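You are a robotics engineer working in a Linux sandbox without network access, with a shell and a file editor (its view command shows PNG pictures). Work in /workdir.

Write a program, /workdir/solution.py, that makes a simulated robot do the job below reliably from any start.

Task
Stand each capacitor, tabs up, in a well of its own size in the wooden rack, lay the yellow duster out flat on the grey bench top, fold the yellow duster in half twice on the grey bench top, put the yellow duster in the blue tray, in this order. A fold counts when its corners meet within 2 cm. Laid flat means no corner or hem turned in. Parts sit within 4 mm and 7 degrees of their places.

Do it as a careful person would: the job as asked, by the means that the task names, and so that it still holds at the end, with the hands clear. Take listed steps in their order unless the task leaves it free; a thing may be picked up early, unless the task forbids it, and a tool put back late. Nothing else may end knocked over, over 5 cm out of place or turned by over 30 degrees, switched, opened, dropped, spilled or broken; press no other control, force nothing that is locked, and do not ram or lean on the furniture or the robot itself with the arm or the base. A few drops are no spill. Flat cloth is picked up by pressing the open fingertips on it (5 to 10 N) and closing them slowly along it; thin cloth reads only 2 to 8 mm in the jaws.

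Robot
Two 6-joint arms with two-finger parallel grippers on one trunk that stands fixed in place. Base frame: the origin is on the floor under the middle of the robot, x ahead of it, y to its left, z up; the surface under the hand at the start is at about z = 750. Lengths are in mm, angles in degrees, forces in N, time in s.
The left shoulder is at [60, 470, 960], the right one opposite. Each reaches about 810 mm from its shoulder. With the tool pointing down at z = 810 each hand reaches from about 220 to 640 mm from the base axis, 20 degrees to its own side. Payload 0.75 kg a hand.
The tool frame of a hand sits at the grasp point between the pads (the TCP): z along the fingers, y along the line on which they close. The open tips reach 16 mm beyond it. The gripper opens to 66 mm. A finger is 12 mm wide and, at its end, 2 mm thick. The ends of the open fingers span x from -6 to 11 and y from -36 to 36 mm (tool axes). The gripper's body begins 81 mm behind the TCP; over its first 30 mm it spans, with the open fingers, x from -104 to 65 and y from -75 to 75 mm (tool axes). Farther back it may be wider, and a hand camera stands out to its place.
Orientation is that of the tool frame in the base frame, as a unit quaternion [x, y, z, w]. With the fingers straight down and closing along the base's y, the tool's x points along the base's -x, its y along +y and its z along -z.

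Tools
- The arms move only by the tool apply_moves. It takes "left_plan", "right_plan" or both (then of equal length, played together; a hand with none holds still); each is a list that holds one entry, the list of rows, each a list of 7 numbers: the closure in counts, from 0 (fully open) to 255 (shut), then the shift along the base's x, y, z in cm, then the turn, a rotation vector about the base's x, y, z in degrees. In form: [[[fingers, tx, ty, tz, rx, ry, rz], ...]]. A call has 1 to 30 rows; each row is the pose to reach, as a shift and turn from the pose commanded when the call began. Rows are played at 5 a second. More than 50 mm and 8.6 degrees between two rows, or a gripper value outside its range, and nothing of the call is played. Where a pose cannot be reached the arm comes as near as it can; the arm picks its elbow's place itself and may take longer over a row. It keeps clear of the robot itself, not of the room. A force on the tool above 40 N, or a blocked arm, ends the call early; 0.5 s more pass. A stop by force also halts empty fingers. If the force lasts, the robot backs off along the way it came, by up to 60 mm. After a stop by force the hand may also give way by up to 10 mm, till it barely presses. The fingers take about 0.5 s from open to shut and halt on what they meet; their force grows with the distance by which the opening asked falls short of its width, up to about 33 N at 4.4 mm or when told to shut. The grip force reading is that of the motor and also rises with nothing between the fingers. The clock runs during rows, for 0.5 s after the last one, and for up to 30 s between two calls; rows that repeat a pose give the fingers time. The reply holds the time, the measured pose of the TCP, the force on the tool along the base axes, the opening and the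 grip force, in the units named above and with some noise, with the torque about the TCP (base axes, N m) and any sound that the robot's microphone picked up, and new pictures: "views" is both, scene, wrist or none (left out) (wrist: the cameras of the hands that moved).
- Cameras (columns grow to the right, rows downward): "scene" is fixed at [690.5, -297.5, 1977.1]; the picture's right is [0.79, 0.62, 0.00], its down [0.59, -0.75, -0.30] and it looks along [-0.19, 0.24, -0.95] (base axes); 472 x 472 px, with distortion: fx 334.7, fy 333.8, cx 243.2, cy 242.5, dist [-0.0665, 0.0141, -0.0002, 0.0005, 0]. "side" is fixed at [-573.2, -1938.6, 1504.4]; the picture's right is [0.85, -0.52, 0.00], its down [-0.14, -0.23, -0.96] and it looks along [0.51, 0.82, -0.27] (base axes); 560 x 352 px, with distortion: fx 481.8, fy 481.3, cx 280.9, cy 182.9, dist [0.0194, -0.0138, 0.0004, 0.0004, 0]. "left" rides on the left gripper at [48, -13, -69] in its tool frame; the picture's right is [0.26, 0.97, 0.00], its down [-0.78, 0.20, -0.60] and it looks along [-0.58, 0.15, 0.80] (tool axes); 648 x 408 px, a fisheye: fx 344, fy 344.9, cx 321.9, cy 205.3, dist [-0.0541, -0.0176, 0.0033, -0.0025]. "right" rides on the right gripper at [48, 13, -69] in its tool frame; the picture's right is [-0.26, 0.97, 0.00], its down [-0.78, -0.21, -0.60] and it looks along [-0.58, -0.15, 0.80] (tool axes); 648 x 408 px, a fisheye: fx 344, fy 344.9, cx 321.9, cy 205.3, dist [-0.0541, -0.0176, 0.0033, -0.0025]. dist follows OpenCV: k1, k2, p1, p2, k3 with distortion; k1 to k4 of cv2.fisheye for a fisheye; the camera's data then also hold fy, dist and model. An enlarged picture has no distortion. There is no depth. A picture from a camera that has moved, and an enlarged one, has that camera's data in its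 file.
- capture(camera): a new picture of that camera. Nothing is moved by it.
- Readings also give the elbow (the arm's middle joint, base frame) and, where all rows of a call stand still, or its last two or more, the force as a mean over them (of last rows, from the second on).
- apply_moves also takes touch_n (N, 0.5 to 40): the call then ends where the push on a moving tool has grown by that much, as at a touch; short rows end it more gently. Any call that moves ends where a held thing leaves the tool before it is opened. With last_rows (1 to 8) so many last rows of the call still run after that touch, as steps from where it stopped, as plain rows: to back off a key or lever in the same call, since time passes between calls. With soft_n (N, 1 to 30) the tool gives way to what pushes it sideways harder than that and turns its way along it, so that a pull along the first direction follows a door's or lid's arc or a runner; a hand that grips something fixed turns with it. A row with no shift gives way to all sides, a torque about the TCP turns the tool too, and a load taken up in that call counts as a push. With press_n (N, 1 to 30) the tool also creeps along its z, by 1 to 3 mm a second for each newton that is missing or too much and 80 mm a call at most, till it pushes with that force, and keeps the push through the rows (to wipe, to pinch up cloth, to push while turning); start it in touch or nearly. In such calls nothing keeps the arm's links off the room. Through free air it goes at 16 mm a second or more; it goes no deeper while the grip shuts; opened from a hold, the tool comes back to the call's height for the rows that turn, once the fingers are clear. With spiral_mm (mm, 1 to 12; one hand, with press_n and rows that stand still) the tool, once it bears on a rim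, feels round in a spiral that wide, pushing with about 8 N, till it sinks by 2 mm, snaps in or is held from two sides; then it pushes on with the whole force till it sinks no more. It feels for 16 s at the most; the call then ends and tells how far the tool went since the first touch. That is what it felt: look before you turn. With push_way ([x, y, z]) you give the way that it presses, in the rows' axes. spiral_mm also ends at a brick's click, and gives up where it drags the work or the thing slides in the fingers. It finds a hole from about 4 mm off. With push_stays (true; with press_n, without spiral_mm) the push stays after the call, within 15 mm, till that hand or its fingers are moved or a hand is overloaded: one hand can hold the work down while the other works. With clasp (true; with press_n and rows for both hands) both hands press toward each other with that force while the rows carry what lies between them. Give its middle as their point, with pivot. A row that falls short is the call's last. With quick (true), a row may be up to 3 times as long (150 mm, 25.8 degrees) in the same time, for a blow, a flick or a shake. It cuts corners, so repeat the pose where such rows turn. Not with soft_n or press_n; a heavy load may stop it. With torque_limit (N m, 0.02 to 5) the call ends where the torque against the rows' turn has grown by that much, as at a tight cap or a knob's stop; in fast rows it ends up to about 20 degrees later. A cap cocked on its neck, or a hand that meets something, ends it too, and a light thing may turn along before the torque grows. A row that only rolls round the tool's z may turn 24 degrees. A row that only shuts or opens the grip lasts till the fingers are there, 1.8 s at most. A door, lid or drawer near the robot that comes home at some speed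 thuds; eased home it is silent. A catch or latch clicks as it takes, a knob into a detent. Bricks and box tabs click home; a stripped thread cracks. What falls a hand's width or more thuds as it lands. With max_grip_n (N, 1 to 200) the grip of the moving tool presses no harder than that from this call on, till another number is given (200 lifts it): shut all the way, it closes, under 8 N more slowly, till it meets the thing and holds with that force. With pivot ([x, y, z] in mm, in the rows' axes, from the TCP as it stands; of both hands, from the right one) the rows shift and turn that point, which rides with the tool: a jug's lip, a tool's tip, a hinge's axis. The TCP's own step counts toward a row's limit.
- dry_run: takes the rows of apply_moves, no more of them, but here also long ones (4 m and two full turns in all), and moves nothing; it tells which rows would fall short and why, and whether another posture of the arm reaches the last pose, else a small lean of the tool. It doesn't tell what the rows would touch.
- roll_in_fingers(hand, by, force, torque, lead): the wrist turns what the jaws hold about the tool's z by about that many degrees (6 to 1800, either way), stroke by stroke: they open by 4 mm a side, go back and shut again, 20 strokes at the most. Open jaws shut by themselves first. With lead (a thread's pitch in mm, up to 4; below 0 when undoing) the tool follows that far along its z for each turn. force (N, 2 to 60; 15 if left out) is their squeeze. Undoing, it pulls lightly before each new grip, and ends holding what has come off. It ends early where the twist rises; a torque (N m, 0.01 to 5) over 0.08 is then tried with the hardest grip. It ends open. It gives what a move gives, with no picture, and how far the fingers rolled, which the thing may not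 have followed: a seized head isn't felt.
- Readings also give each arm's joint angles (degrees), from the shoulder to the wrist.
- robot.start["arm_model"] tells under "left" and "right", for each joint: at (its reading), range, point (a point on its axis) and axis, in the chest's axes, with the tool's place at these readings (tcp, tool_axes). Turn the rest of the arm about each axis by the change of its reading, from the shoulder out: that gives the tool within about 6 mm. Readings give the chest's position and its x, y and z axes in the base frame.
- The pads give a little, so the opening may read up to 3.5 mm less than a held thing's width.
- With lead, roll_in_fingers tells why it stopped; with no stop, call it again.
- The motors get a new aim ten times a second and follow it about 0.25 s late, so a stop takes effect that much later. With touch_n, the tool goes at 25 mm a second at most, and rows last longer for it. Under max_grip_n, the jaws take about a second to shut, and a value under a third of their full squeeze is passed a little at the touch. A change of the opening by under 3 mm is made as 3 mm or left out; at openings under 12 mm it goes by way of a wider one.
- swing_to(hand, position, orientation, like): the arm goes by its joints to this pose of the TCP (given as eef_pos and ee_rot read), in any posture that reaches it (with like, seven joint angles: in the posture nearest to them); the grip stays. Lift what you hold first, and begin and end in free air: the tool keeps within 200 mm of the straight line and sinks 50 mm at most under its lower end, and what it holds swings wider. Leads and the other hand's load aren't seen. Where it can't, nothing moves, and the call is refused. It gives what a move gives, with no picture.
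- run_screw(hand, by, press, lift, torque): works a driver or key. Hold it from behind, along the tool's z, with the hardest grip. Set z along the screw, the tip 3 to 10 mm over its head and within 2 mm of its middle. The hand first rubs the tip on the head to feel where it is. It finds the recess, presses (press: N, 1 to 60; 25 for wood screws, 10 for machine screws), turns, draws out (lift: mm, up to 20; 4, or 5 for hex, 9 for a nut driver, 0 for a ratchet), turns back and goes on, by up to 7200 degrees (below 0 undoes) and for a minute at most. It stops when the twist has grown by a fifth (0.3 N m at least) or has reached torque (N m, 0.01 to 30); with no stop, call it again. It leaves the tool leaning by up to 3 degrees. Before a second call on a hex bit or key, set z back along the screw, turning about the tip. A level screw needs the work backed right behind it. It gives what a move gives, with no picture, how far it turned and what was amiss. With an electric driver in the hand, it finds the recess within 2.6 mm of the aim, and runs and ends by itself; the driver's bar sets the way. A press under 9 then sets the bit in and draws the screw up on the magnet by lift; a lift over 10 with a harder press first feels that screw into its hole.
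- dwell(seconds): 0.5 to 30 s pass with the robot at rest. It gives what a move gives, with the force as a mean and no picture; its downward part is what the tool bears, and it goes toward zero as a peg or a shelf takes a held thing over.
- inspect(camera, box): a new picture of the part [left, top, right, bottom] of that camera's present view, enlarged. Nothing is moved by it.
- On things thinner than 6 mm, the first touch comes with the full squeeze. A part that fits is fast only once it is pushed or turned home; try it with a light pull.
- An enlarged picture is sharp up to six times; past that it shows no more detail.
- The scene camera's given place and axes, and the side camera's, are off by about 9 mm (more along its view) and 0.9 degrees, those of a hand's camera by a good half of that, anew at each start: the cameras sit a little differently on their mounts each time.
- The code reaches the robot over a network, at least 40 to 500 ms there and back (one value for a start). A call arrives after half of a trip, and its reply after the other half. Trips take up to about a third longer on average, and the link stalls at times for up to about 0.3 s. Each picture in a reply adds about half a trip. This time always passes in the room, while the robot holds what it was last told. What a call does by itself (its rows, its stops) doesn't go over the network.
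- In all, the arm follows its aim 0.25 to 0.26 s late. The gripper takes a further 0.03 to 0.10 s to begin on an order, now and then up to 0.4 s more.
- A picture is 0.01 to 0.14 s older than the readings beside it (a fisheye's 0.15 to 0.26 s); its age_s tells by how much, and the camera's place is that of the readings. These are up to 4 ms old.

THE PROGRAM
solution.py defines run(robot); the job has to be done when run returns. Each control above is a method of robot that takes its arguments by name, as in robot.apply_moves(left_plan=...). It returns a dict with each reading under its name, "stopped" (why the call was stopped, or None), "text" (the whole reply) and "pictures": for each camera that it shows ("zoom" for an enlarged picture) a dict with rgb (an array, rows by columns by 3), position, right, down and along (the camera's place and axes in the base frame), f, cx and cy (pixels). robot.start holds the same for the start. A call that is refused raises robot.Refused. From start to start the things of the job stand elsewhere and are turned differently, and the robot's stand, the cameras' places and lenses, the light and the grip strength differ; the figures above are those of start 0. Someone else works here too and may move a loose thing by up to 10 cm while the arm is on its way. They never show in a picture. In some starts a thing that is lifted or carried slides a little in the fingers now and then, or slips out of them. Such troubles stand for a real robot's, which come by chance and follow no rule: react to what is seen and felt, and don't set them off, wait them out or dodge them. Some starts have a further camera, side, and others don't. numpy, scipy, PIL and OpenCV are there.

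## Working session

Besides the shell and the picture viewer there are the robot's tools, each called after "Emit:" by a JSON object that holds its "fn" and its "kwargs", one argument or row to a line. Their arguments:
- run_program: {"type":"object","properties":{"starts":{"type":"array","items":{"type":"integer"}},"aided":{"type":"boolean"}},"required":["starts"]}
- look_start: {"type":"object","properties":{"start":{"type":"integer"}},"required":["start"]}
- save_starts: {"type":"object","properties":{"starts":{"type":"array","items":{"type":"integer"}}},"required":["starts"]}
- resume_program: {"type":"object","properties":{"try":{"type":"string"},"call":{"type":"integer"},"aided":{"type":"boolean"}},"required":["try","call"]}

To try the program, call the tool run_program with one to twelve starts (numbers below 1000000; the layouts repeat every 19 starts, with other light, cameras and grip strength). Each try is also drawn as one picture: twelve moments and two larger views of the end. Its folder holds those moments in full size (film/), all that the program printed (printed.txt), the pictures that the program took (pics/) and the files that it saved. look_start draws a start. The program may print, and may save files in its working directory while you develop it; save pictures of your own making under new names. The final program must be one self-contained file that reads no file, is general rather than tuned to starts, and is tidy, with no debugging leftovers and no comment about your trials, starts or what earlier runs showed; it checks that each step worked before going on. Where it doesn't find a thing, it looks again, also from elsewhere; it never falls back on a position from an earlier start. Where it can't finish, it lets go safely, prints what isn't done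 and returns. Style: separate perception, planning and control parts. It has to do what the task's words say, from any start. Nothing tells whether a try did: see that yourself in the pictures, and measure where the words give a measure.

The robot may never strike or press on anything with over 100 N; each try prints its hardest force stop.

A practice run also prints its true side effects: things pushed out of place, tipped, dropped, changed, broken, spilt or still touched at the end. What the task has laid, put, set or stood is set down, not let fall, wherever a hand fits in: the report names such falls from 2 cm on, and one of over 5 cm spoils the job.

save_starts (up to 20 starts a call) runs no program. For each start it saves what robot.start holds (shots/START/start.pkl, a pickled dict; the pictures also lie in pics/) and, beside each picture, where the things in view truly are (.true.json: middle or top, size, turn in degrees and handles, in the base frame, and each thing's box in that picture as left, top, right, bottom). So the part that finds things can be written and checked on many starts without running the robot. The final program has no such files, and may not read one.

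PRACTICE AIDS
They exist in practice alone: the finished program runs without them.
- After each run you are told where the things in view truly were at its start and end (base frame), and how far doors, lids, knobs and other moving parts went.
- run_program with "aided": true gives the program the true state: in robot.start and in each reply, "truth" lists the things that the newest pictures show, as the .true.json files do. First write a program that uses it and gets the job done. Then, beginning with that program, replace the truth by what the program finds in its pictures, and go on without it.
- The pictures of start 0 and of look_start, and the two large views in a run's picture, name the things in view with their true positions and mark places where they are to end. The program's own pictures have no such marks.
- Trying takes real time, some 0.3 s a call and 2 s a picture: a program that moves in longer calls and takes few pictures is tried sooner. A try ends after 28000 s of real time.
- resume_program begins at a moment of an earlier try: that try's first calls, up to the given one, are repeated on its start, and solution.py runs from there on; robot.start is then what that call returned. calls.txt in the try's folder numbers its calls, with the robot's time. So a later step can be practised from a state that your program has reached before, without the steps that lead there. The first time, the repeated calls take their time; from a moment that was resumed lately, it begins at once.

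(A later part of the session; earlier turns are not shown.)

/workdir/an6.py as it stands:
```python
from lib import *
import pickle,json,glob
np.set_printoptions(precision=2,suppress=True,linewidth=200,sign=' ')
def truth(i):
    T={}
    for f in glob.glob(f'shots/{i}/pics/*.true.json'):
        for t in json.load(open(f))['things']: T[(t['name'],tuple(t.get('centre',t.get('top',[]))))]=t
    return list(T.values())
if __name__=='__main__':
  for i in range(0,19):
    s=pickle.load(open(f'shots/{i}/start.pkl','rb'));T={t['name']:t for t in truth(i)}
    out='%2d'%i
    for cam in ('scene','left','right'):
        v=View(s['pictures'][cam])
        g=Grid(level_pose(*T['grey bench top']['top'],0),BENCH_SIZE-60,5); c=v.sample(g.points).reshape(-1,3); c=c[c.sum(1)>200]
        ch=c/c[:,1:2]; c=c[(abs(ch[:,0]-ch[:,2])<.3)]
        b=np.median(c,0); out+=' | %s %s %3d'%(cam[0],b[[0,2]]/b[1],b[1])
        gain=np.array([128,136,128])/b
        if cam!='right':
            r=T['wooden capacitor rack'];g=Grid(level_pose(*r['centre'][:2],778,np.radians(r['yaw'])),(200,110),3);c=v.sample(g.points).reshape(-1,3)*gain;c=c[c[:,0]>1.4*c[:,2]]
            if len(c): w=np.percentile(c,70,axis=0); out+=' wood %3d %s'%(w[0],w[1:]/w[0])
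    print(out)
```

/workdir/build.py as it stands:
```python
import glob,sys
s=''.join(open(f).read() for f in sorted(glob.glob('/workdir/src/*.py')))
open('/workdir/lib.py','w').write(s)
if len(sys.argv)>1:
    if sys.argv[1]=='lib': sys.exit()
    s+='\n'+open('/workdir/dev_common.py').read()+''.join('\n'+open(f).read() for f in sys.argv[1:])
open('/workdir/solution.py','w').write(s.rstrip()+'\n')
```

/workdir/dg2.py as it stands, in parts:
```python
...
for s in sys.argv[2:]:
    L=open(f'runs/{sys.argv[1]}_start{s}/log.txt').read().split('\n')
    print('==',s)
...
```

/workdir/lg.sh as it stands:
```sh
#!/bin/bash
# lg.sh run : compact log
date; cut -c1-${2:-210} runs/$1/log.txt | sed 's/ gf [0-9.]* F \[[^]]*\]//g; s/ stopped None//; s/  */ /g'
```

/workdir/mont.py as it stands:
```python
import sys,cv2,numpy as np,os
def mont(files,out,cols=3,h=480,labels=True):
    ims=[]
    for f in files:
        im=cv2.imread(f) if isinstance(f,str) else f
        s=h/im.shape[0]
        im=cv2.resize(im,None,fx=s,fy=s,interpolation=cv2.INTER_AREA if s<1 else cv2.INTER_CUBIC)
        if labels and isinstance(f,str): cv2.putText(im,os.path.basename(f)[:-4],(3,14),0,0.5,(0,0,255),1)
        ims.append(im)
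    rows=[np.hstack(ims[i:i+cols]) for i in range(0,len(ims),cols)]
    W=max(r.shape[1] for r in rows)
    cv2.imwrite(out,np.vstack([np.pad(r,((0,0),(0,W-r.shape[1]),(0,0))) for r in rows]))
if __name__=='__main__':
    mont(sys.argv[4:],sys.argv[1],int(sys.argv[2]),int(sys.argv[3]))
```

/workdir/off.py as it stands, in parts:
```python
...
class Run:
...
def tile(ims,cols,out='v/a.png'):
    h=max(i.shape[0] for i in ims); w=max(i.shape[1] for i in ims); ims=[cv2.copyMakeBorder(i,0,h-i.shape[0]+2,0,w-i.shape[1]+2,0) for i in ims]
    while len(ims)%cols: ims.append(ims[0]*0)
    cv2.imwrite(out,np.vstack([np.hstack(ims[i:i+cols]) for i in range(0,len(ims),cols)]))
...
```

```bash
cd /workdir; sed -n 215,460p src/gb_duster_plans.py; cat fpm.py
```

```text
def lowest_grip(room, arm, silhouettes, tip):
    """The width, the place and the yaw of the narrowest way in which a level hand can grip the duster's lowest tip; or None."""
    middle, grips = place_above_tip(silhouettes, tip, max(tip[2] + 19, LOWEST_LEVEL_Z)), []
    for silhouette in silhouettes:
        ends = silhouette.section(middle)
        point = middle + (np.ptp(ends) < 58) * ends.mean() * silhouette.left
        for yaw in np.linspace(abs(degrees_of(middle - silhouette.origin)), LEVEL_YAWS[0], 5):
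            if workable(room, arm, level_hand(arm, point, 100, yaw), level_hand(arm, point, -5, yaw)):
                grips.append((np.ptp(ends), point, yaw))
                break
    return min(grips, key=lambda grip: max(grip[0], 28.0) + 0.1 * abs(grip[2] - LEVEL_YAWS[0]), default=None)


def first_touch(room, arms, footprint):
    """How to take up a duster that lies anyhow: at a corner if one shows, else at an outlying part."""
    for corner in footprint.corners():
        along = corner.sides[np.argmax(np.abs(corner.sides[:, 1]))]
        wish = corner_touch(None, corner.point, along, square_to(along, corner.inward))
        touch = any_touch(room, arms, wish.point + 4 * corner.inward, 40.0, (wish.yaw, wish.yaw - 180))
        if corner.likeness > 0.25 and touch is not None:
            return touch
    points = footprint.points[::97]
    inner = points[footprint.value(footprint.depth(), points) > 14]
    reach = flat_distance(inner, footprint.points.mean(0)) - np.maximum(0.0, inner[:, 0] - 480)
    for point in inner[np.argsort(-reach)][::4]:
        touch = any_touch(room, arms, point, 54.0)
        if touch is not None:
            return touch
    raise Trouble('the duster is out of reach')


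def apex_touch(room, arms, footprint, holders, keeper):
    """With the duster laid out from its diagonal: a pinch at a tip that a short edge joins to a holder's corner; or None.

    The keeper's tip comes first, and then the one that lies on top.
    """
    tips = []
    for arm, corner, side in itertools.product(holders, footprint.corners(), (0, 1)):
        way, short, long = at_height(arm.tip - corner.point, 0.0), corner.sides[side], corner.sides[1 - side]
        if corner.likeness > 0.4 and 170 < np.linalg.norm(way) < 305 and unit(way) @ short > 0.93:
            touch = outward_touch(room, arms, corner, side)
            if touch is not None and touch.arm is not arm:
                tips.append((3 * (arm is keeper) + footprint.follows(corner.point + 55 * short + 150 * long, long), touch))
    return max(tips, key=lambda tip: tip[0], default=(0, None))[1]


def far_corner_touches(room, arms, footprint):
    """Pinches at the two corners of a short edge that lies across, on the far side of the duster; or None."""
    corners = [corner for corner in footprint.corners() if corner.true and footprint.frame()[1][0] > 0.8 * DUSTER_SIZE[0]]
    for left, right in itertools.permutations(corners, 2):
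        along = unit(right.point - left.point)
        inward = np.cross(along, UP)
        if (-45 < flat_distance(left.point, right.point) - DUSTER_SIZE[1] < 12 and inward[0] < -0.6
                and min(left.inward @ unit(inward + along), right.inward @ unit(inward - along)) > 0.9):
            touches = [fitted(room, replace(corner_touch(arm, corner.point, way, inward), yaw=degrees_of(-inward) - 12 * arm.sign,
                                            lean=32.0, slide=way * PLEAT_OPENING / 2), 24)
                       for arm, corner, way in zip(arms, (left, right), (along, -along))]
            if all(touches) and hands_gap(*(touch.pose(0, 1) for touch in touches)) > 12:
                return touches
    return None


def pair_fitted(room, choices, play):
    """The first of several choices of two touches that both hands can make at once."""
    for choice in choices:
        touches = [fitted(room, touch, play) for touch in choice]
        if all(touches) and min(hands_gap(*(touch.pose(0, share) for touch in touches)) for share in (0, 1)) > 12:
            return touches
    raise Trouble('the hands do not get to their places on the duster')


def far_edge_touches(room, arms):
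    """Where the pleats on a short edge are set down and opened, as far out as the duster's length needs."""
    near, middle = lane(room)
    return pair_fitted(room, ([Touch(arm, np.array([near + x, middle + arm.sign * (EDGE_SPAN / 2 - 3), CLOTH_Z]), -12.0 * arm.sign, 36.0,
                                     slide=np.array([4, arm.sign * 0.75 * PLEAT_OPENING, 0])) for arm in arms]
                              for x in range(384, 280, -6)), 24)


def overhang(room, footprint):
    """How far the duster reaches out over the bench's near edge."""
    return room.front - np.percentile(footprint.points[:, 0], 0.3)


def smoothing_touches(room, arms, footprint):
    """Strokes near the far corners of the open duster that draw it smooth, and wholly onto the bench."""
    far, aside = np.percentile(footprint.points[:, 0], 99), np.median(footprint.points[:, 1])
    shift = np.array([np.clip(overhang(room, footprint) + 16, 16, 70), np.clip(lane(room)[1] - aside, -30, 30), 0])
    return pair_fitted(room, ([Touch(arm, np.array([far - back, aside + arm.sign * (DUSTER_SIZE[1] / 2 - inset), CLOTH_Z]),
                                     -24.0 * arm.sign, 28.0, 40.0, shift + (0, 12 * arm.sign, 0)) for arm in arms]
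                              for back in (30, 50, 75, 100) for inset in (32, 52)), 24)


def first_fold_touches(room, arms, footprint):
    """Pinches at the middles of the long edges."""
    right, left = footprint.halving_points(footprint.frame()[0][:3, 0], (13, 13))
    yaw = degrees_of(left - right)
    return pair_fitted(room, ([Touch(arms[0], left, yaw - 180, 12.0, 47.0), Touch(arms[1], right, yaw, lean, 47.0)]
                              for lean in (12.0, 24.0)), 0)


def second_fold_touches(room, arms, footprint, openings=(64.0, 64.0), tilts=(0.0, 0.0)):
    """Touches at the ends of the line that halves the folded duster: at its crease, and at its open edge."""
    far, near = footprint.halving_points(footprint.frame()[0][:3, 1], (17, 12))
    far = far - 4 * RIGHTWARD                # the left hand can't tilt at this end, so its lower half lands short
    yaw = degrees_of(far - near)
    return pair_fitted(room, ([Touch(arm, point, yaw, lean, opening, tilt=tilt)
                               for arm, point, lean, opening, tilt in zip(arms, (far, near), (3.0, near_lean), openings, tilts)]
                              for near_lean in (22.0, 26.0, 30.0, 34.0)), 0)


def ridge_touches(room, arms, footprint):
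    """Grips on the ends of the ridge, tilted to leave more to the right half, which goes round the outside of a bend as it is laid."""
    return second_fold_touches(room, arms, footprint, (44.0, 54.0), (-22.0, -10.0))


def stretching_touches(room, arms, footprint):
    """Strokes that draw the halved duster's sides apart, so that a ridge between them sinks."""
    pose, size = footprint.frame()
    aside = (DUSTER_SIZE[1] - footprint.near_width()) / 2 + 10
    return pair_fitted(room, ([Touch(arm, carry(pose, (ahead, arm.sign * (size[1] / 2 - 30), 0)), degrees_of(-arm.sign * pose[:3, 1]), 24.0,
                                     64.0, arm.sign * aside * pose[:3, 1]) for arm in arms] for ahead in (-25, -45)), 24)


def moved_to(room, touch, point):
    moved = fitted(room, replace(touch, point=point))
    if moved is None:
        raise Trouble('the duster lies out of reach')
    return moved


def crease_routes(room, touches, travel, path, slack=0.0):
    """Routes for the hands that hold a crease which is to be laid down in the direction `travel`.

    A stop of the path has x, y and z of the crease's middle, how far each hand's fingers are tilted back, and the share
    of their lean that the hands keep.
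    """
    between = carry(touches[0].pose(), TIP) - carry(touches[1].pose(), TIP)
    along = square_to(travel, between)
    half, swing = (np.linalg.norm(between) - slack) / 2 * along, np.degrees(wrapped(bearing(along) - bearing(between)))
    backs = [-np.sign(heading(np.radians(touch.yaw + 90)) @ travel) for touch in touches]
    stops = [[np.r_[stop[:3] + way * half, touch.yaw + swing, touch.lean * stop[5], back * tilt]
              for touch, way, back, tilt in zip(touches, (1, -1), backs, stop[3:5])] for stop in np.array(path, float)]
    return pair_routes(room, [touch.arm for touch in touches], stops)


FIRST_HANG_X = 258.0
# Ahead of the place where the halves hang: x, z, and the tilt of the fingers. The hems touch down at a low angle.
FIRST_LAY = ((0, 951, 35), (22, 940, 58), (50, 921, 58), (80, 894, 58), (175, 800, 35), (207, 770, 22), (215, 765, 20))
# To the left of the lane's middle: y, z, the tilts of both hands, and the share of their lean.
SECOND_LAY = ((120, 910, 0, 30, 1), (120, 907, 5, 42, 0.45), (120, 905, 10, 55, 0), (105, 875, 10, 58, 0), (65, 840, 5, 58, 0),
              (12, 800, 0, 55, 0), (-22, 774, 0, 50, 0), (-30, 768, 0, 48, 0), (-41, 767, 0, 34, 0), (-61, 766, 0, 24, 0))


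def first_fold_routes(room, touches):
    """The routes that lift the duster till its halves hang together, and those that lay them down away from the robot."""
    x, y = (touches[0].point[0] + touches[1].point[0]) / 2, lane(room)[1]
    rise = ((x, 790, 0), (x - 10, 860, 0), (x - 60, 950, 0), (FIRST_HANG_X, FIRST_LAY[0][1], 0))
    lay = np.array(FIRST_LAY) + (FIRST_HANG_X, 0, 0)
    return [crease_routes(room, touches, AHEAD, [(x, y, z, tilt, tilt, 1) for x, z, tilt in path]) for path in (rise, lay)]


def second_fold_routes(room, touches):
    """The same for the halved duster, which is laid down toward the tray."""
    x, y, _ = (touches[0].point + touches[1].point) / 2
    lay = [(x, lane(room)[1] + aside, *rest) for aside, *rest in SECOND_LAY]
    rise = [(x, y, 790, 0, 0, 1), (x, y + 5, 830, 0, 5, 1), (x, y + 30, 915, 0, 15, 1), *lay[:3]]
    return [crease_routes(room, touches, RIGHTWARD, path, slack=3.0) for path in (rise, lay[2:])]


def crease_touch(room, arm, footprint):
    """A grip astride the middle of the folded duster's right edge, tilted so that the outer finger slides on the bench."""
    pose, _ = footprint.frame()
    point = footprint.chord(pose[:3, 3], pose[:3, 1])[0]
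    return moved_to(room, Touch(arm, point, degrees_of(pose[:3, 0]), 5.0, 28.0, tilt=12.0), point)


def tray_route(room, touch):
    """The way on which the folded duster is drawn by its right edge over the tray's rim."""
    turned = wrapped(yaw_of(room.tray), np.pi / 2)
    half = np.abs(carry(level_pose(0, 0, 0, yaw_of(room.tray) - turned), TRAY_SIZE / 2))[1]
    tray = level_pose(*room.tray[:2, 3], 0.0, turned)
    way = np.array([(-10, half + 25, 815), (0, half - 25, 815), (0, 30, 790), (0, -60, 766)])
    way = way[min(3, np.sum(way[:, 1] > carry(inverse(tray), touch.point)[1] - 20)):]
    stops = [np.r_[at_height(touch.point, touch.level + 37) + (10, -20, 0), touch.yaw, touch.lean, 20]]
    return single_route(room.with_open_tray(), touch.arm, stops + [np.r_[carry(tray, stop), np.degrees(turned), 5, 25] for stop in way])
# fpm.py out cols run start:call ... -> rectified top views (x up, y left)
from off import *
out,cols,run=sys.argv[1:4]; ims=[]; RR={}
for a in sys.argv[4:]:
    s,c=a.split(':'); r=RR.setdefault(s,None) or Run(f'{run}_start{s}'); RR[s]=r
    cs=sorted(k for k in r.bycall if k<=int(c))[::-1]
    v=next(v for v in map(r.view,cs[:5]) if v.side=='scene')
    g=Grid(make_pose((430,30,751.5)),(520,460),1.0); im=bgr(v.sample(g.points,v.rgb))
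    im=np.ascontiguousarray(im.transpose(1,0,2)[::-1,::-1]); im=cv2.resize(im,None,fx=.7,fy=.7,interpolation=cv2.INTER_AREA)
    cv2.putText(im,a,(4,16),0,.55,(255,255,255),2); ims.append(im)
tile(ims,int(cols),out)
```

```bash
cd /workdir; ./lg.sh 121_start23 200 | sed -n '/t 791.4/,/t 1200/p' | grep -vE "lowest_|release|hang_up|follow_f" | cut -c1-200 | head -70; grep -n "def lies_flat" -A62 src/e_duster.py
```

```text
 look_at_duster call 406 t 791.4 area 118.3 frame [399, 299] [263, 182]/0.91/1 [267, -115]/0.91/2 [660, 180]/0.91/1 [660, -115]/0.89/1 truth [[263, 184, 751], [266, -112, 751], [658, -114, 751], [660
 overhang call 406 t 791.4 -13
 lay_away call 406 t 791.4 L[260, 500, 1026] 39.9 R[280, -440, 1003] 40.2
 lies_flat call 406 t 791.4 True
STATE 02_lay_out_flat call 406 t 791.4 real 1779
 look_at_duster call 409 t 793.9 area 118.3 frame [399, 298] [263, 182]/0.92/1 [267, -115]/0.91/2 [660, 180]/0.91/1 [660, -114]/0.89/1 truth [[263, 184, 751], [266, -112, 751], [658, -114, 751], [660
 lies_flat call 409 t 793.9 True
 first_fold_touches call 409 t 793.9 ['left [461, 169] yaw -90 lean 12', 'right [463, -102] yaw 90 lean 12']
 drift [ 1. -1. 0.] cost 0.001
 drift [ 0. 0. 0.] cost 0.001
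 aim call 412 t 800.1 (True, ['left [462, 168] yaw -90 lean 12', 'right [463, -102] yaw 90 lean 12'])
 gathered L[464, 160, 757] 2.4 R[469, -92, 763] 2.4
 pinch_up call 421 t 817.8 L[464, 163, 767] 2.4 R[463, -96, 768] 2.4
 # fold_away x [260, 267, 266, 271] y [197, -98, -114, 179] z [789, 771, 768, 770] spread 312 2.4 2.4 top 
 # fold_away x [315, 297, 299, 332] y [192, -102, -114, 179] z [756, 752, 753, 751] spread 306 2.4 2.4 top 
 releasing L[476, 158, 766] 2.4 R[476, -102, 767] 2.4
STATE 03_fold_away call 427 t 832.5 real 1881
 look_at_duster call 430 t 837.4 area 58.1 frame [199, 308] [315, 192]/0.82/1 [497, -116]/0.75/3 [300, -114]/0.48/0 [496, 177]/0.39/0 truth [[314, 192, 755], [297, -102, 752], [299, -114, 753], [331,
 lies_halved call 430 t 837.4 False
 raise_ridge TROUBLE its outline is not as it should be call 430 t 837.4
Laying the duster out anew: its outline is not as it should be.
 put_down call 430 t 837.4 L[259, 500, 1025] 30.3 R[278, -440, 1006] 30.3
 look_at_duster call 433 t 839.9 area 58.1 frame [199, 308] [315, 192]/0.82/1 [497, -116]/0.75/3 [300, -114]/0.49/0 [496, 177]/0.39/1 truth [[314, 192, 755], [297, -102, 752], [299, -114, 753], [331,
 lies_flat call 433 t 839.9 False
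 far_corner_touches call 433 t 839.9 None
 first_touch call 433 t 839.9 left [331, 157] yaw 0 lean 5
 pinch_up call 440 t 860.5 L[332, 157, 764] 2.7 R[278, -441, 1006] 30.3
 hold_level call 453 t 892.5 L[475, 233, 1058] 2.7 R[474, -135, 1060] 1.8
 look_at_duster call 458 t 898.1 area 31.5 frame [178, 274] [508, -81]/0.49/2 [406, -136]/0.32/0 truth [[273, 214, 771], [482, 37, 755], [275, -188, 858], [504, -80, 765]] spread 411
 apex_touch call 458 t 898.1 left [473, -79] yaw -72 lean 38
 drift None cost 0.168
 aim call 463 t 910.5 (False, ['left [473, -79] yaw -72 lean 38'])
 look_at_duster call 468 t 916.0 area 51.9 frame [227, 378] [503, -87]/0.51/2 truth [[296, 228, 752], [481, 35, 755], [269, -171, 858], [499, -85, 765]] spread 415
 apex_touch call 468 t 916.0 left [468, -82] yaw -75 lean 41
 drift None cost 0.150
 aim call 470 t 922.9 (False, ['left [468, -82] yaw -75 lean 41'])
 pinch_apex call 471 t 928.1 (None, 'keeper', None)
 hold_level call 487 t 963.8 L[472, 239, 1058] 1.8 R[472, -142, 1056] 1.8
 look_at_duster call 492 t 969.2 area 41.4 frame [202, 318] [478, 100]/0.50/2 [500, -72]/0.50/3 truth [[276, 222, 787], [477, 100, 755], [283, -175, 860], [495, -71, 768]] spread 404
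 apex_touch call 492 t 969.2 left [465, -68] yaw -75 lean 35
 drift None cost 0.175
 aim call 497 t 981.3 (False, ['left [465, -68] yaw -75 lean 35'])
 look_at_duster call 502 t 986.7 area 54.7 frame [206, 406] [495, -77]/0.51/3 [478, 93]/0.50/2 truth [[298, 246, 751], [476, 93, 755], [285, -178, 862], [491, -76, 768]] spread 438
 apex_touch call 502 t 986.7 left [461, -72] yaw -76 lean 35
 drift None cost 0.145
 aim call 504 t 993.7 (False, ['left [461, -72] yaw -76 lean 35'])
 pinch_apex call 505 t 999.0 (None, 'keeper', None)
 hold_level call 532 t 1053.8 L[473, 242, 1060] 1.8 R[472, -146, 1056] 1.8
 look_at_duster call 537 t 1059.3 area 43.3 frame [207, 326] [489, 93]/0.77/2 [497, -69]/0.46/2 truth [[276, 228, 788], [488, 93, 754], [287, -175, 860], [493, -67, 768]] spread 409
 apex_touch call 537 t 1059.3 left [463, -68] yaw -70 lean 32
 drift None cost 0.153
 aim call 542 t 1071.4 (False, ['left [463, -68] yaw -70 lean 32'])
 look_at_duster call 547 t 1076.7 area 54.9 frame [209, 412] [488, 88]/0.72/3 [494, -72]/0.49/2 truth [[286, 246, 751], [487, 88, 754], [288, -179, 862], [490, -71, 768]] spread 439
 apex_touch call 547 t 1076.7 left [460, -71] yaw -69 lean 32
 drift None cost 0.113
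 aim call 549 t 1083.6 (False, ['left [460, -71] yaw -69 lean 32'])
 pinch_apex call 550 t 1088.8 (None, 'keeper', None)
 hold_level call 566 t 1125.5 L[471, 241, 1059] 1.5 R[473, -145, 1056] 1.8
 look_at_duster call 571 t 1131.0 area 43.5 frame [207, 323] [483, 98]/0.82/2 [494, -64]/0.48/2 truth [[276, 231, 799], [482, 98, 754], [289, -172, 859], [489, -62, 767]] spread 407
 apex_touch call 571 t 1131.0 left [459, -63] yaw -70 lean 29
 drift None cost 0.136
 aim call 576 t 1142.9 (False, ['left [459, -63] yaw -70 lean 29'])
 look_at_duster call 581 t 1148.1 area 55.7 frame [209, 417] [483, 93]/0.79/2 [491, -67]/0.49/3 truth [[279, 250, 751], [482, 93, 754], [289, -179, 860], [486, -65, 768]] spread 442
 apex_touch call 581 t 1148.1 left [456, -66] yaw -68 lean 29
 drift None cost 0.098
 aim call 583 t 1154.9 (False, ['left [456, -66] yaw -68 lean 29'])
 pinch_apex call 584 t 1160.2 (None, 'keeper', None)
 hold_level call 600 t 1197.5 L[474, 243, 1058] 1.2 R[473, -148, 1057] 1.8
Taking the duster up anew: the duster is not in the fingers.
GAVE UP time
240:def lies_flat(footprint):
241-    """Whether the duster lies open with its length ahead, and with no corner or hem turned in."""
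242-    points = footprint.rectangle(DUSTER_SIZE, 10)
243-    return points is not None and abs(unit(points[1] - points[0])[0]) > 0.96
244-
245-
246-def has_size(footprint, least, most):
247-    size = footprint.frame()[1]
248-    return bool(np.all((size > least) & (size < most))) and footprint.area > 0.8 * np.prod(least)
249-
250-
251-def lies_halved(footprint):
252-    """A layer that lies askew makes the outline larger, and a hem that is turned in makes it smaller."""
253-    return has_size(footprint, DUSTER_SIZE / (2, 1) - 7, DUSTER_SIZE / (2, 1) + (18, 11))
254-
255-
256-def lies_quartered(footprint, play=0.0):
257-    return has_size(footprint, DUSTER_SIZE / 2 - (8, 5) - play, DUSTER_SIZE / 2 + (22, 16) + play)
```

```bash
cd /workdir; sed -n 1,200p src/e_duster.py; cat off.py
```

```text
# ======================================================================================================
# Perception: the duster
# ======================================================================================================

def stripe_colour(rgb):
    return ramp(-shares(rgb)[0], -0.8, -0.6)


def cloth_pattern(rgb):
    return np.stack([cloth_colour(rgb), cloth_colour(rgb) * stripe_colour(rgb)], -1)


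@dataclass(eq=False)
class Corner:
    """A corner of the duster's outline."""
    point: np.ndarray
    sides: np.ndarray                        # the two directions that lead away from it
    likeness: float                          # of the pattern to that at a true corner
    blunt: float                             # how much of its tip is missing

    @property
    def inward(self):
        return unit(self.sides.sum(0))

    @property
    def true(self):
        return self.likeness > 0.6


class Footprint:
    """The duster as it lies on a level, from pictures and their masks; each picture fills in what those before it hide."""

    def __init__(self, pictures, grid):
        self.grid, self.seen = grid, np.zeros(grid.points.shape[:2], bool)
        self.rgb = np.full(grid.points.shape, GREY, np.float32)
        for view, hidden in pictures:
            new = (view.sample(grid.points, ~hidden) > 0.99) & ~self.seen
            self.rgb[new] = view.sample(grid.points, smooth(view.rgb, 0.5))[new]
            self.seen |= new
        cloth = cv2.morphologyEx((cloth_colour(self.rgb) > 0.5).astype(np.uint8), cv2.MORPH_OPEN, np.ones((3, 3)))
        contours = [each for each in cv2.findContours(cloth, cv2.RETR_EXTERNAL, cv2.CHAIN_APPROX_NONE)[0]
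                    if cv2.contourArea(each) * grid.step ** 2 > 600 and self._yellow_within(each)]
        self.cloth = cv2.drawContours(np.zeros_like(cloth), contours, -1, 1, cv2.FILLED) > 0
        self.outlines = [grid.point(each[:, 0]) for each in contours]

    def _yellow_within(self, contour):
        inside = cv2.drawContours(np.zeros(self.seen.shape, np.uint8), [contour], -1, 1, cv2.FILLED) > 0
        return np.mean(blueness(self.rgb[inside]) < -0.42) > 0.2

    @property
    def points(self):
        return self.grid.points[self.cloth]

    @property
    def area(self):
        return self.cloth.sum() * self.grid.step ** 2

    def value(self, image, points):
        return values_at(image, self.grid.cell(points), 0.0)

    def depth(self):
        """How far each cell lies inside the outline."""
        return cv2.distanceTransform(self.cloth.astype(np.uint8), cv2.DIST_L2, 3) * self.grid.step

    def unseen_border(self):
        """Points of the outline at which the duster may go on out of sight."""
        points = np.vstack(self.outlines + [np.zeros((0, 3))])
        return points[self.value(cv2.erode(self.seen.astype(np.uint8), np.ones((5, 5)), borderValue=0), points) < 0.5]

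    def _likeness(self, point, sides):
        u, v = np.meshgrid(np.arange(2.0, 64.0), np.arange(2.0, 64.0))
        points = point + u[..., None] * sides[0] + v[..., None] * sides[1]
        shown = self.value(self.cloth, points) > 0.99
        if shown.mean() < 0.6:
            return 0.0
        stripes = self.value(stripe_colour(self.rgb), points)[shown]
        patterns = [smooth(((u + a) % CHECK < STRIPE) | ((v + b) % CHECK < STRIPE), 2.0)[shown]
                    for a, b in itertools.product((0, STRIPE), repeat=2)]
        return max(unit(stripes - stripes.mean()) @ unit(pattern - pattern.mean()) for pattern in patterns)

    def _corner_at(self, line, index):
        reach = np.linalg.norm(line - line[index], axis=1)
        arms = []
        for way in (-1, 1):
            run = (index + way * np.arange(min(len(line), int(60 / self.grid.step)))) % len(line)
            run = run[:np.argmax(np.r_[reach[run], np.inf] > 32)]
            points = line[run[reach[run] > 6]]
            if len(points) < 8:
                return None
            _, spread, axes = np.linalg.svd(points - points.mean(0), full_matrices=False)
            if spread[1] > 1.3 * np.sqrt(len(points)) or self.value(self.seen, points + 3 * unit(line[index] - line.mean(0))).mean() < 0.6:
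                return None
            arms.append((points.mean(0), axes[0] * np.sign(axes[0] @ (points.mean(0) - line[index]))))
        (first, first_way), (second, second_way) = arms
        if abs(first_way @ second_way) > 0.45:
            return None
        sides = np.array([first_way, second_way])
        point = first + first_way * np.linalg.solve((sides * [[1], [-1]]).T[:2], (second - first)[:2])[0]
        blunt = flat_distance(line, point).min()
        if blunt > 9 or self.value(self.cloth, (point + 15 * sides.sum(0))[None])[0] < 0.5:
            return None
        return Corner(point, sides, self._likeness(point, sides), blunt)

    def corners(self):
        """The outline's square corners, the truest first."""
        found, span = [], int(20 / self.grid.step)
        for line in self.outlines:
            sharpness = np.sum(unit(np.roll(line, span, 0) - line) * unit(np.roll(line, -span, 0) - line), 1)
            for index in np.argsort(-sharpness):
                if sharpness[index] < -0.6:
                    break
                if sharpness[index] >= sharpness.take(np.arange(index - span // 2, index + span // 2), mode='wrap').max():
                    corner = self._corner_at(line, index)
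                    if corner is not None and all(flat_distance(corner.point, other.point) > 10 for other in found):
                        found.append(corner)
        return sorted(found, key=lambda corner: -corner.likeness)

    def rectangle(self, size, tolerance):
        """Four points round the outline, if that is a whole rectangle of this size, its long side first; else None."""
        corners = [corner.point for corner in self.corners() if corner.blunt < 0.55 * tolerance]
        for points in itertools.combinations(corners, 4):
            points = np.array(sorted(points, key=lambda point: bearing(point - np.mean(points, 0))))
            points = np.roll(points, int(flat_distance(points[0], points[1]) < flat_distance(points[1], points[2])), 0)
            lengths = flat_distance(points, np.roll(points, -1, 0))
            sides = outline(points, 4, 0)[0]
            if (np.abs(lengths - np.tile(size, 2)).max() < tolerance
                    and cKDTree(np.vstack(self.outlines)).query(sides)[0].max() < tolerance):
                return points
        return None

    def frame(self):
        """The pose and the size of the least rectangle round the duster; its x is the side that points most ahead."""
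        (x, y), size, angle = cv2.minAreaRect(self.points[:, :2].astype(np.float32))
        pose = level_pose(x, y, self.grid.pose[2, 3], wrapped(np.radians(angle), np.pi / 2))
        return pose, np.ptp(carry(inverse(pose), self.points), axis=0)[:2]

    def chord(self, point, way):
        """The two points at which the line through `point` leaves the duster, the one behind first."""
        strip = Grid(level_pose(*point, bearing(way)), (900, 16), 1.0)
        along = strip.local[0, self.value(self.cloth, strip.points).mean(0) > 0.5, 0]
        if len(along) == 0:
            raise Trouble('the duster is not whole in the picture')
        return point + np.outer(along[[0, -1]], way)

    def near_width(self):
        """The duster's width just inside its near edge."""
        pose, size = self.frame()
        return flat_distance(*self.chord(pose[:3, 3] + (24 - size[0] / 2) * pose[:3, 0], pose[:3, 1]))

    def halving_points(self, way, insets):
        """The line that halves the duster across `way`: its points this far inside the right edge and the left one."""
        across = np.cross(UP, way)
        ends = self.chord(self.frame()[0][:3, 3], across)
        return [self.chord(end + (inset + 10) * inward, way).mean(0) - 10 * inward
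                for end, inset, inward in zip(ends, insets, (across, -across))]

    def follows(self, point, way):
        """How well the stripes round `point` run along and across `way`, from -1 to 1."""
        patch = Grid(level_pose(*point, bearing(way)), (70, 70), 1.0)
        across, along = np.gradient(smooth(self.value(stripe_colour(self.rgb), patch.points), 1.5))
        slopes = along + 1j * across
        return np.cos(np.angle(np.sum(slopes ** 4 / (np.abs(slopes) ** 2 + 1e-9))))

    def drift(self, view, hidden, point, window):
        """By how much a close view shows the duster shifted near `point`; None if it shows something else there."""
        near, wide = (Grid(make_pose(at_height(point, self.grid.pose[2, 3])), (size, size), 1.0) for size in (window, window + 30))
        shown = (view.sample(near.points, ~hidden) > 0.99).astype(np.float32)
        known = smooth(cloth_pattern(self.value(self.rgb, wide.points)), 1.2)
        seen = smooth(cloth_pattern(view.sample(near.points, smooth(view.rgb, 1.0))), 1.2)
        costs = cv2.matchTemplate(known, seen, cv2.TM_SQDIFF, mask=shown) / max(shown.sum(), 1.0)
        cost, _, cell, _ = cv2.minMaxLoc(costs)
        shift = np.r_[wide.half - near.half - cell, 0.0]
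        return shift if cost < 0.07 and np.abs(shift).max() < 14 else None


def edge_near(view, point, way):
    """Where a close view shows the duster beginning along `way` from `point`."""
    strip = Grid(level_pose(*point, bearing(way)), (90, 40), 0.5)
    cloth = ndimage.binary_opening(cloth_colour(view.sample(strip.points, smooth(view.rgb, 0.7))) > 0.4, np.ones((1, 6)))
    rows = cloth.any(1) & ~cloth[:, 0]
    if rows.mean() < 0.5:
        raise Trouble('its edge is not where it should be')
    return point + np.percentile(strip.local[0, cloth[rows].argmax(1), 0], 15) * way


class Silhouette:
    """The duster that hangs from `top`, as a camera beside its lower end sees it."""

    def __init__(self, view, hidden, top):
        warmth = -blueness(smooth(view.rgb, 0.8))
        parts, _ = ndimage.label((warmth > np.clip(np.median(warmth), -0.05, 0.08) + 0.16) & ~hidden)
        self.origin, self.rays = view.position, view.rays(np.argwhere(parts)[:, ::-1])
        self.way = unit(at_height(top - self.origin, 0.0))
        self.left = np.cross(UP, self.way)
        aside, up = self._passing(top)
        labels, below = parts[parts > 0], (np.abs(aside) < 90) & (up > -400) & (up < 0)
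        if below.sum() < 200:
            raise Trouble('the hanging duster is not in sight')
from lib import *
exec(open('/workdir/dev_common.py').read())
from an6 import truth
from mont import mont
def bgr(v): return np.clip(getattr(v,'rgb',v),0,255).astype(np.uint8)[...,::-1].copy()
def dots(im,v,pts,c=(0,0,255),s=1):
    for p in v.project(pts).reshape(-1,2): cv2.circle(im,(int(round((p[0]+.5)*s*8-4)),int(round((p[1]+.5)*s*8-4))),6,c,-1,cv2.LINE_AA,3)
import json,glob,sys
def pic(f):
    d=json.load(open(f[:-4]+'.json')); d['rgb']=cv2.imread(f)[...,::-1]; return d
class Run:
    def __init__(s,run,state='racked',frm=None):
        s.dir='runs/'+run; s.rig,s.E=load_state(None,f'runs/{frm or run}/{state}.pkl'); s.room=s.E['room']
        s.files=sorted(glob.glob(s.dir+'/pics/*.png'),key=lambda f:int(f.split('/')[-1].split('_')[0]))
        s.calls=[l.split() for l in open(s.dir+'/calls.txt')]
        pc=[int(c[0]) for c in s.calls if c[-1] in('capture','inspect')]
        fs=[f for f in s.files if int(f.split('/')[-1].split('_')[0])>0]
        s.bycall=dict(zip(pc[-len(fs):],fs))
    def view(s,f,opening=66):
        if isinstance(f,int): f=s.bycall[f]
        v=View(pic(f)); nm=f.split('_')[-1][:-4]; rig=s.rig
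        if nm=='side': return v
        if np.linalg.norm(v.position-rig.scene_given[:3,3])<5:
            v.rgb*=GREY/bench_colour(v,rig.scene_colour); v=v.placed(rig.scene_pose@inverse(rig.scene_given)@v.pose); v.hidden=np.zeros(v.rgb.shape[:2],bool); v.side='scene'; return v
        arm=getattr(rig,nm); v.rgb*=GREY/bench_colour(v,arm.bench_colour)
        q=arm.model.chain.direct(v.pose@inverse(arm.model.mount)); tool=arm.model.tool(q); v=v.placed(tool@arm.model.seat); v.tool=tool; v.hidden=hidden_by_fingers(v,tool,opening); v.side=nm
        return v
    def views(s,last,n): return [s.view(c) for c in sorted(c for c in s.bycall if c<=last)[-n:]]

def draw_fp(fp,cs=None,h=420):
    im=bgr(fp.rgb); im[~fp.seen]=(90,0,90)
    for o in fp.outlines: cv2.polylines(im,[fp.grid.cell(o).round().astype(np.int32)],True,(255,0,0),1)
    for c in (fp.corners() if cs is None else cs):
        p=tuple(fp.grid.cell(c.point).round().astype(int).tolist())
        for s in c.sides: cv2.line(im,p,tuple(fp.grid.cell(c.point+30*s).round().astype(int).tolist()),(0,255,0) if c.true else (0,0,255),2)
    im=np.ascontiguousarray(im.transpose(1,0,2)[::-1,::-1]); k=h/im.shape[0]; H,W=im.shape[:2]; im=cv2.resize(im,None,fx=k,fy=k,interpolation=cv2.INTER_AREA)
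    for c in (fp.corners() if cs is None else cs):
        x,y=fp.grid.cell(c.point); cv2.putText(im,'%.2f'%c.likeness,(int((W-y)*k)-15,int((H-x)*k)-5),0,.45,(255,255,255),1,cv2.LINE_AA)
    return im
def tile(ims,cols,out='v/a.png'):
    h=max(i.shape[0] for i in ims); w=max(i.shape[1] for i in ims); ims=[cv2.copyMakeBorder(i,0,h-i.shape[0]+2,0,w-i.shape[1]+2,0) for i in ims]
    while len(ims)%cols: ims.append(ims[0]*0)
    cv2.imwrite(out,np.vstack([np.hstack(ims[i:i+cols]) for i in range(0,len(ims),cols)]))
def scene_view(f,rig):
    v=View(pic(f)); v.rgb*=GREY/bench_colour(v,rig.scene_colour); return v.placed(rig.scene_pose@inverse(rig.scene_given)@v.pose)
```

```bash
cd /workdir; python3 build.py lib >/dev/null; python3 fpm.py v/a.png 6 121 23:430 23:456 23:466 23:490 23:535 23:569 30:314 30:360 30:370 30:394 30:415 30:436 27:463 32:577 20:551 29:380 35:505 31:464; grep -n "def cloth_colour" -A8 src/*.py
```

```text
src/c_perception.py:49:def cloth_colour(rgb):
src/c_perception.py-50-    return ramp(-blueness(rgb), 0.12, 0.4)
src/c_perception.py-51-
src/c_perception.py-52-
src/c_perception.py-53-def smooth(image, sigma):
src/c_perception.py-54-    return cv2.GaussianBlur(np.asarray(image, np.float32), (0, 0), sigma)
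src/c_perception.py-55-
src/c_perception.py-56-
src/c_perception.py-57-def softened(misses, scale):
```

View /workdir/v/a.png

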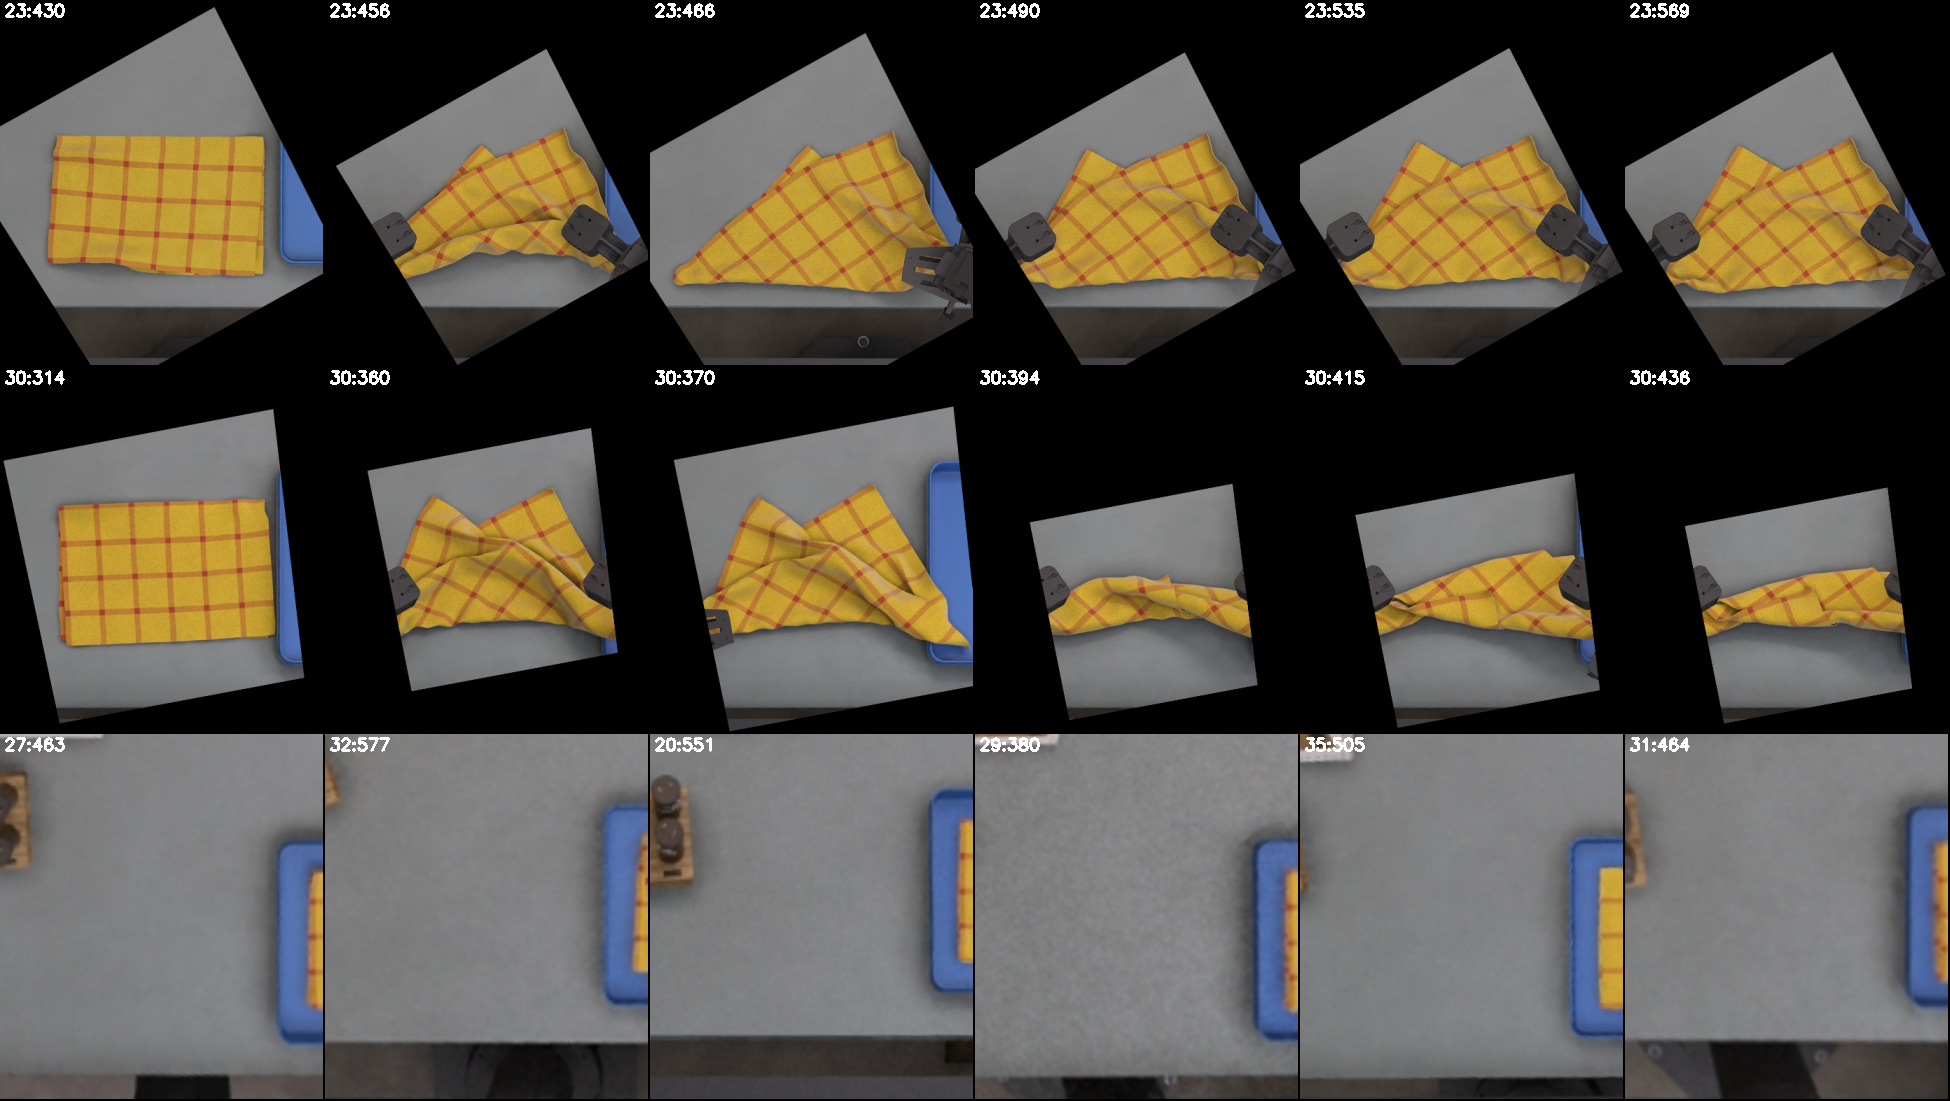

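```bash
cd /workdir; for s in 27 32; do ./lg.sh 121_start$s 200 | sed -n '/lies_halved/,$p' | grep -vE "lowest_|follow_f" | cut -c1-190 ; ls runs/121_start$s/z*.png; done
```

```text
 lies_halved call 412 t 761.4 True
 second_fold_touches call 412 t 761.4 ['left [481, 39] yaw -4 lean 9', 'right [314, 49] yaw -4 lean 22']
 drift [ 3. -1. 0.] cost 0.022
 drift [ 1. -1. 0.] cost 0.003
 aim call 415 t 767.2 (True, ['left [484, 38] yaw -4 lean 9', 'right [315, 48] yaw -4 lean 22'])
 near_width 303.0
 look_at_duster call 424 t 782.8 area 54.6 frame [207, 278] [509, 167]/0.95/0 [313, 186]/0.90/4 [480, -102]/0.74/1 truth [[316, 187, 751], [290, -79, 758], [296, -87, 751], [312, 180, 751]] 
 near_width 276.0
 raise_ridge call 424 t 782.8 
 second_fold_touches call 424 t 782.8 ['left [478, 39] yaw -3 lean 3', 'right [308, 48] yaw -3 lean 28']
 aim_inside_edge call 426 t 788.6 ('right [308, 48] yaw -3 lean 28', 'right [313, 48] yaw -3 lean 31')
 low L[479, 39, 763] 44.1 R[318, 48, 764] 53.9
 # shut x [309, 286, 291, 309] y [178, -71, -79, 177] z [752, 758, 751, 751] spread 258 44.1 3.2 top 
 # shut x [312, 289, 294, 312] y [179, -72, -79, 178] z [752, 758, 751, 751] spread 259 3.2 3.2 top 
 grip_ridge call 432 t 797.9 L[480, 38, 764] 3.2 R[318, 49, 765] 3.2
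 # fold_rightward x [285, 294, 293, 295] y [167, 143, 155, 162] z [787, 776, 772, 769] spread 28 2.9 3.2 top 
 # fold_rightward x [294, 288, 287, 300] y [98, 64, 73, 104] z [754, 751, 751, 751] spread 42 2.9 2.9 top 
 releasing L[477, -30, 768] 2.9 R[317, -29, 769] 2.9
 release call 440 t 814.1 
STATE 04_fold_rightward call 440 t 814.1 real 1674
 # QUARTERED x [294, 289, 288, 300] y [97, 65, 73, 104] z [754, 751, 751, 751] spread 41 29.9 29.9 top 
 look_at_duster call 444 t 819.2 area 28.7 frame [203, 147] [489, 99]/0.93/1 [493, -42]/0.81/1 [292, -46]/0.53/1 [300, 100]/0.52/4 truth [[294, 97, 754], [289, 65, 751], [288, 73, 751], [300
 lies_quartered call 444 t 819.2 True
 crease_touch call 444 t 819.2 right [393, -45] yaw 0 lean 5
 aim_inside_edge call 446 t 823.8 ('right [393, -45] yaw 0 lean 5', 'right [393, -36] yaw 0 lean 5')
 pressed L[259, 500, 1026] 29.9 R[393, -38, 754] 26.4
 gathered L[259, 500, 1026] 29.9 R[396, -35, 757] 4.6
 pinch_up call 453 t 834.7 L[259, 500, 1026] 29.9 R[396, -36, 765] 4.3
 # pinch_up x [291, 288, 288, 296] y [83, 63, 70, 90] z [755, 751, 753, 751] spread 28 29.9 4.3 top 
 # draw_into_tray x [302, 303, 302, 308] y [-182, -186, -184, -175] z [761, 755, 757, 758] spread 12 29.9 4.3 top 
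 releasing L[259, 500, 1026] 29.9 R[400, -308, 767] 4.3
 release call 459 t 842.9 
 look_at_duster call 462 t 845.7 area 29.5 frame [198, 154] [308, -330]/0.90/2 [499, -328]/0.89/2 [502, -183]/0.79/1 truth [[302, -182, 761], [303, -186, 755], [302, -184, 757], [308, -174, 
 lies_quartered call 462 t 845.7 True
 draw_into_tray call 462 t 845.7 
DONE
 # END x [302, 303, 302, 308] y [-182, -186, -184, -174] z [761, 755, 757, 758] spread 13 29.9 30.4 top 
STATE end call 463 t 845.7 real 1735
runs/121_start27/z0428_low.png
runs/121_start27/z0433_grip_ridge.png
runs/121_start27/z0449_press_on.png
runs/121_start27/z0454_pinch_up.png
 lies_halved call 518 t 957.0 True
 second_fold_touches call 518 t 957.0 ['left [470, 34] yaw 0 lean 9', 'right [303, 33] yaw 0 lean 22']
 drift [11. -1. 0.] cost 0.064
 drift [ 2. 0. 0.] cost 0.004
 aim call 521 t 962.3 (True, ['left [481, 33] yaw 0 lean 9', 'right [305, 33] yaw 0 lean 22'])
 near_width 296.0
 look_at_duster call 528 t 976.0 area 55.8 frame [205, 283] [489, 172]/0.95/1 [290, -105]/0.92/1 [290, 174]/0.90/2 [489, -102]/0.80/1 truth [[291, 175, 755], [291, -104, 752], [296, -103, 75
 near_width 279.0
 second_fold_touches call 528 t 976.0 ['left [467, 38] yaw 1 lean 9', 'right [296, 34] yaw 1 lean 22']
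 drift [ 3. -1. 0.] cost 0.036
 drift [ 3. -1. 0.] cost 0.050
 aim call 531 t 981.3 (True, ['left [470, 37] yaw 1 lean 9', 'right [299, 33] yaw 1 lean 22'])
 look_at_duster call 538 t 999.3 area 54.2 frame [207, 276] [482, 171]/0.94/1 [293, -105]/0.93/1 [283, 168]/0.87/2 [492, -93]/0.82/2 truth [[285, 170, 755], [294, -104, 752], [298, -103, 751
 near_width 273.0
 raise_ridge call 538 t 999.3 
 second_fold_touches call 538 t 999.3 ['left [464, 41] yaw 3 lean 3', 'right [293, 31] yaw 3 lean 22']
 aim_inside_edge call 540 t 1004.3 ('right [293, 31] yaw 3 lean 22', 'right [297, 31] yaw 3 lean 22')
 low L[466, 41, 764] 44.0 R[301, 30, 761] 55.9
 # shut x [279, 290, 295, 284] y [162, -100, -100, 161] z [755, 752, 751, 751] spread 262 44.0 4.1 top 
 # shut x [280, 293, 297, 285] y [162, -99, -99, 161] z [755, 752, 751, 751] spread 261 3.3 4.1 top 
 grip_ridge call 546 t 1012.6 L[468, 42, 764] 3.3 R[302, 31, 763] 4.1
 # fold_rightward x [269, 277, 278, 279] y [179, 144, 146, 177] z [788, 775, 772, 776] spread 38 3.3 3.7 top 
 # fold_rightward x [285, 289, 291, 292] y [101, 94, 98, 107] z [760, 751, 752, 755] spread 14 3.3 3.7 top 
 releasing L[462, -32, 769] 3.3 R[302, -29, 771] 3.7
 release call 554 t 1027.2 
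STATE 05_fold_rightward call 554 t 1027.2 real 2279
 # QUARTERED x [286, 289, 291, 292] y [101, 95, 98, 107] z [761, 751, 752, 755] spread 13 30.3 29.6 top 
 look_at_duster call 558 t 1032.0 area 29.7 frame [202, 153] [283, -47]/0.82/1 [479, -49]/0.75/2 [284, 104]/0.55/5 truth [[286, 101, 761], [289, 95, 751], [291, 98, 752], [292, 107, 755]] sp
 lies_quartered call 558 t 1032.0 True
 crease_touch call 558 t 1032.0 right [382, -46] yaw -2 lean 5
 aim_inside_edge call 560 t 1036.4 ('right [382, -46] yaw -2 lean 5', 'right [382, -36] yaw -2 lean 5')
 pressed L[258, 501, 1024] 30.3 R[384, -40, 754] 26.6
 gathered L[258, 500, 1024] 30.3 R[388, -35, 757] 6.3
 pinch_up call 567 t 1051.9 L[258, 500, 1024] 30.3 R[387, -36, 767] 3.7
 # pinch_up x [279, 289, 291, 292] y [69, 86, 90, 95] z [759, 752, 753, 757] spread 30 30.3 3.7 top 
 # draw_into_tray x [335, 354, 356, 356] y [-218, -184, -181, -178] z [762, 757, 758, 767] spread 45 30.3 3.7 top 
 releasing L[258, 500, 1024] 30.3 R[448, -315, 763] 3.7
 release call 573 t 1059.7 
 look_at_duster call 576 t 1062.3 area 30.4 frame [215, 161] [540, -337]/0.57/1 [355, -341]/0.49/1 [552, -196]/0.29/1 [356, -179]/0.27/1 truth [[335, -217, 764], [354, -184, 757], [356, -180
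 lies_quartered call 576 t 1062.3 True
 draw_into_tray call 576 t 1062.3 
DONE
 # END x [335, 354, 356, 356] y [-217, -184, -180, -177] z [764, 757, 758, 766] spread 45 30.3 29.6 top 
STATE end call 577 t 1062.3 real 2342
runs/121_start32/z0542_low.png
runs/121_start32/z0547_grip_ridge.png
runs/121_start32/z0563_press_on.png
runs/121_start32/z0568_pinch_up.png
```

```bash
cd /workdir; cat > an95.py <<'E'
from off import *
ims=[]
for s,cs in ((27,(444,462)),(32,(558,576)),(29,None),(35,None),(31,None),(20,None)):
    r=Run(f'121_start{s}')
    if cs is None:
        L=[l for l in open(r.dir+'/log.txt') if 'lies_quartered' in l]; cs=[int(l.split()[2]) for l in L]
    for c in cs:
        im=cv2.imread(r.bycall[c]); cv2.putText(im,f'{s}:{c}',(4,16),0,.55,(255,255,255),2); ims.append(im)
tile(ims,4)
E
python3 an95.py; python3 mont.py v/b.png 4 400 runs/121_start27/z*.png runs/121_start32/z*.png
```

```text
(no output)
```

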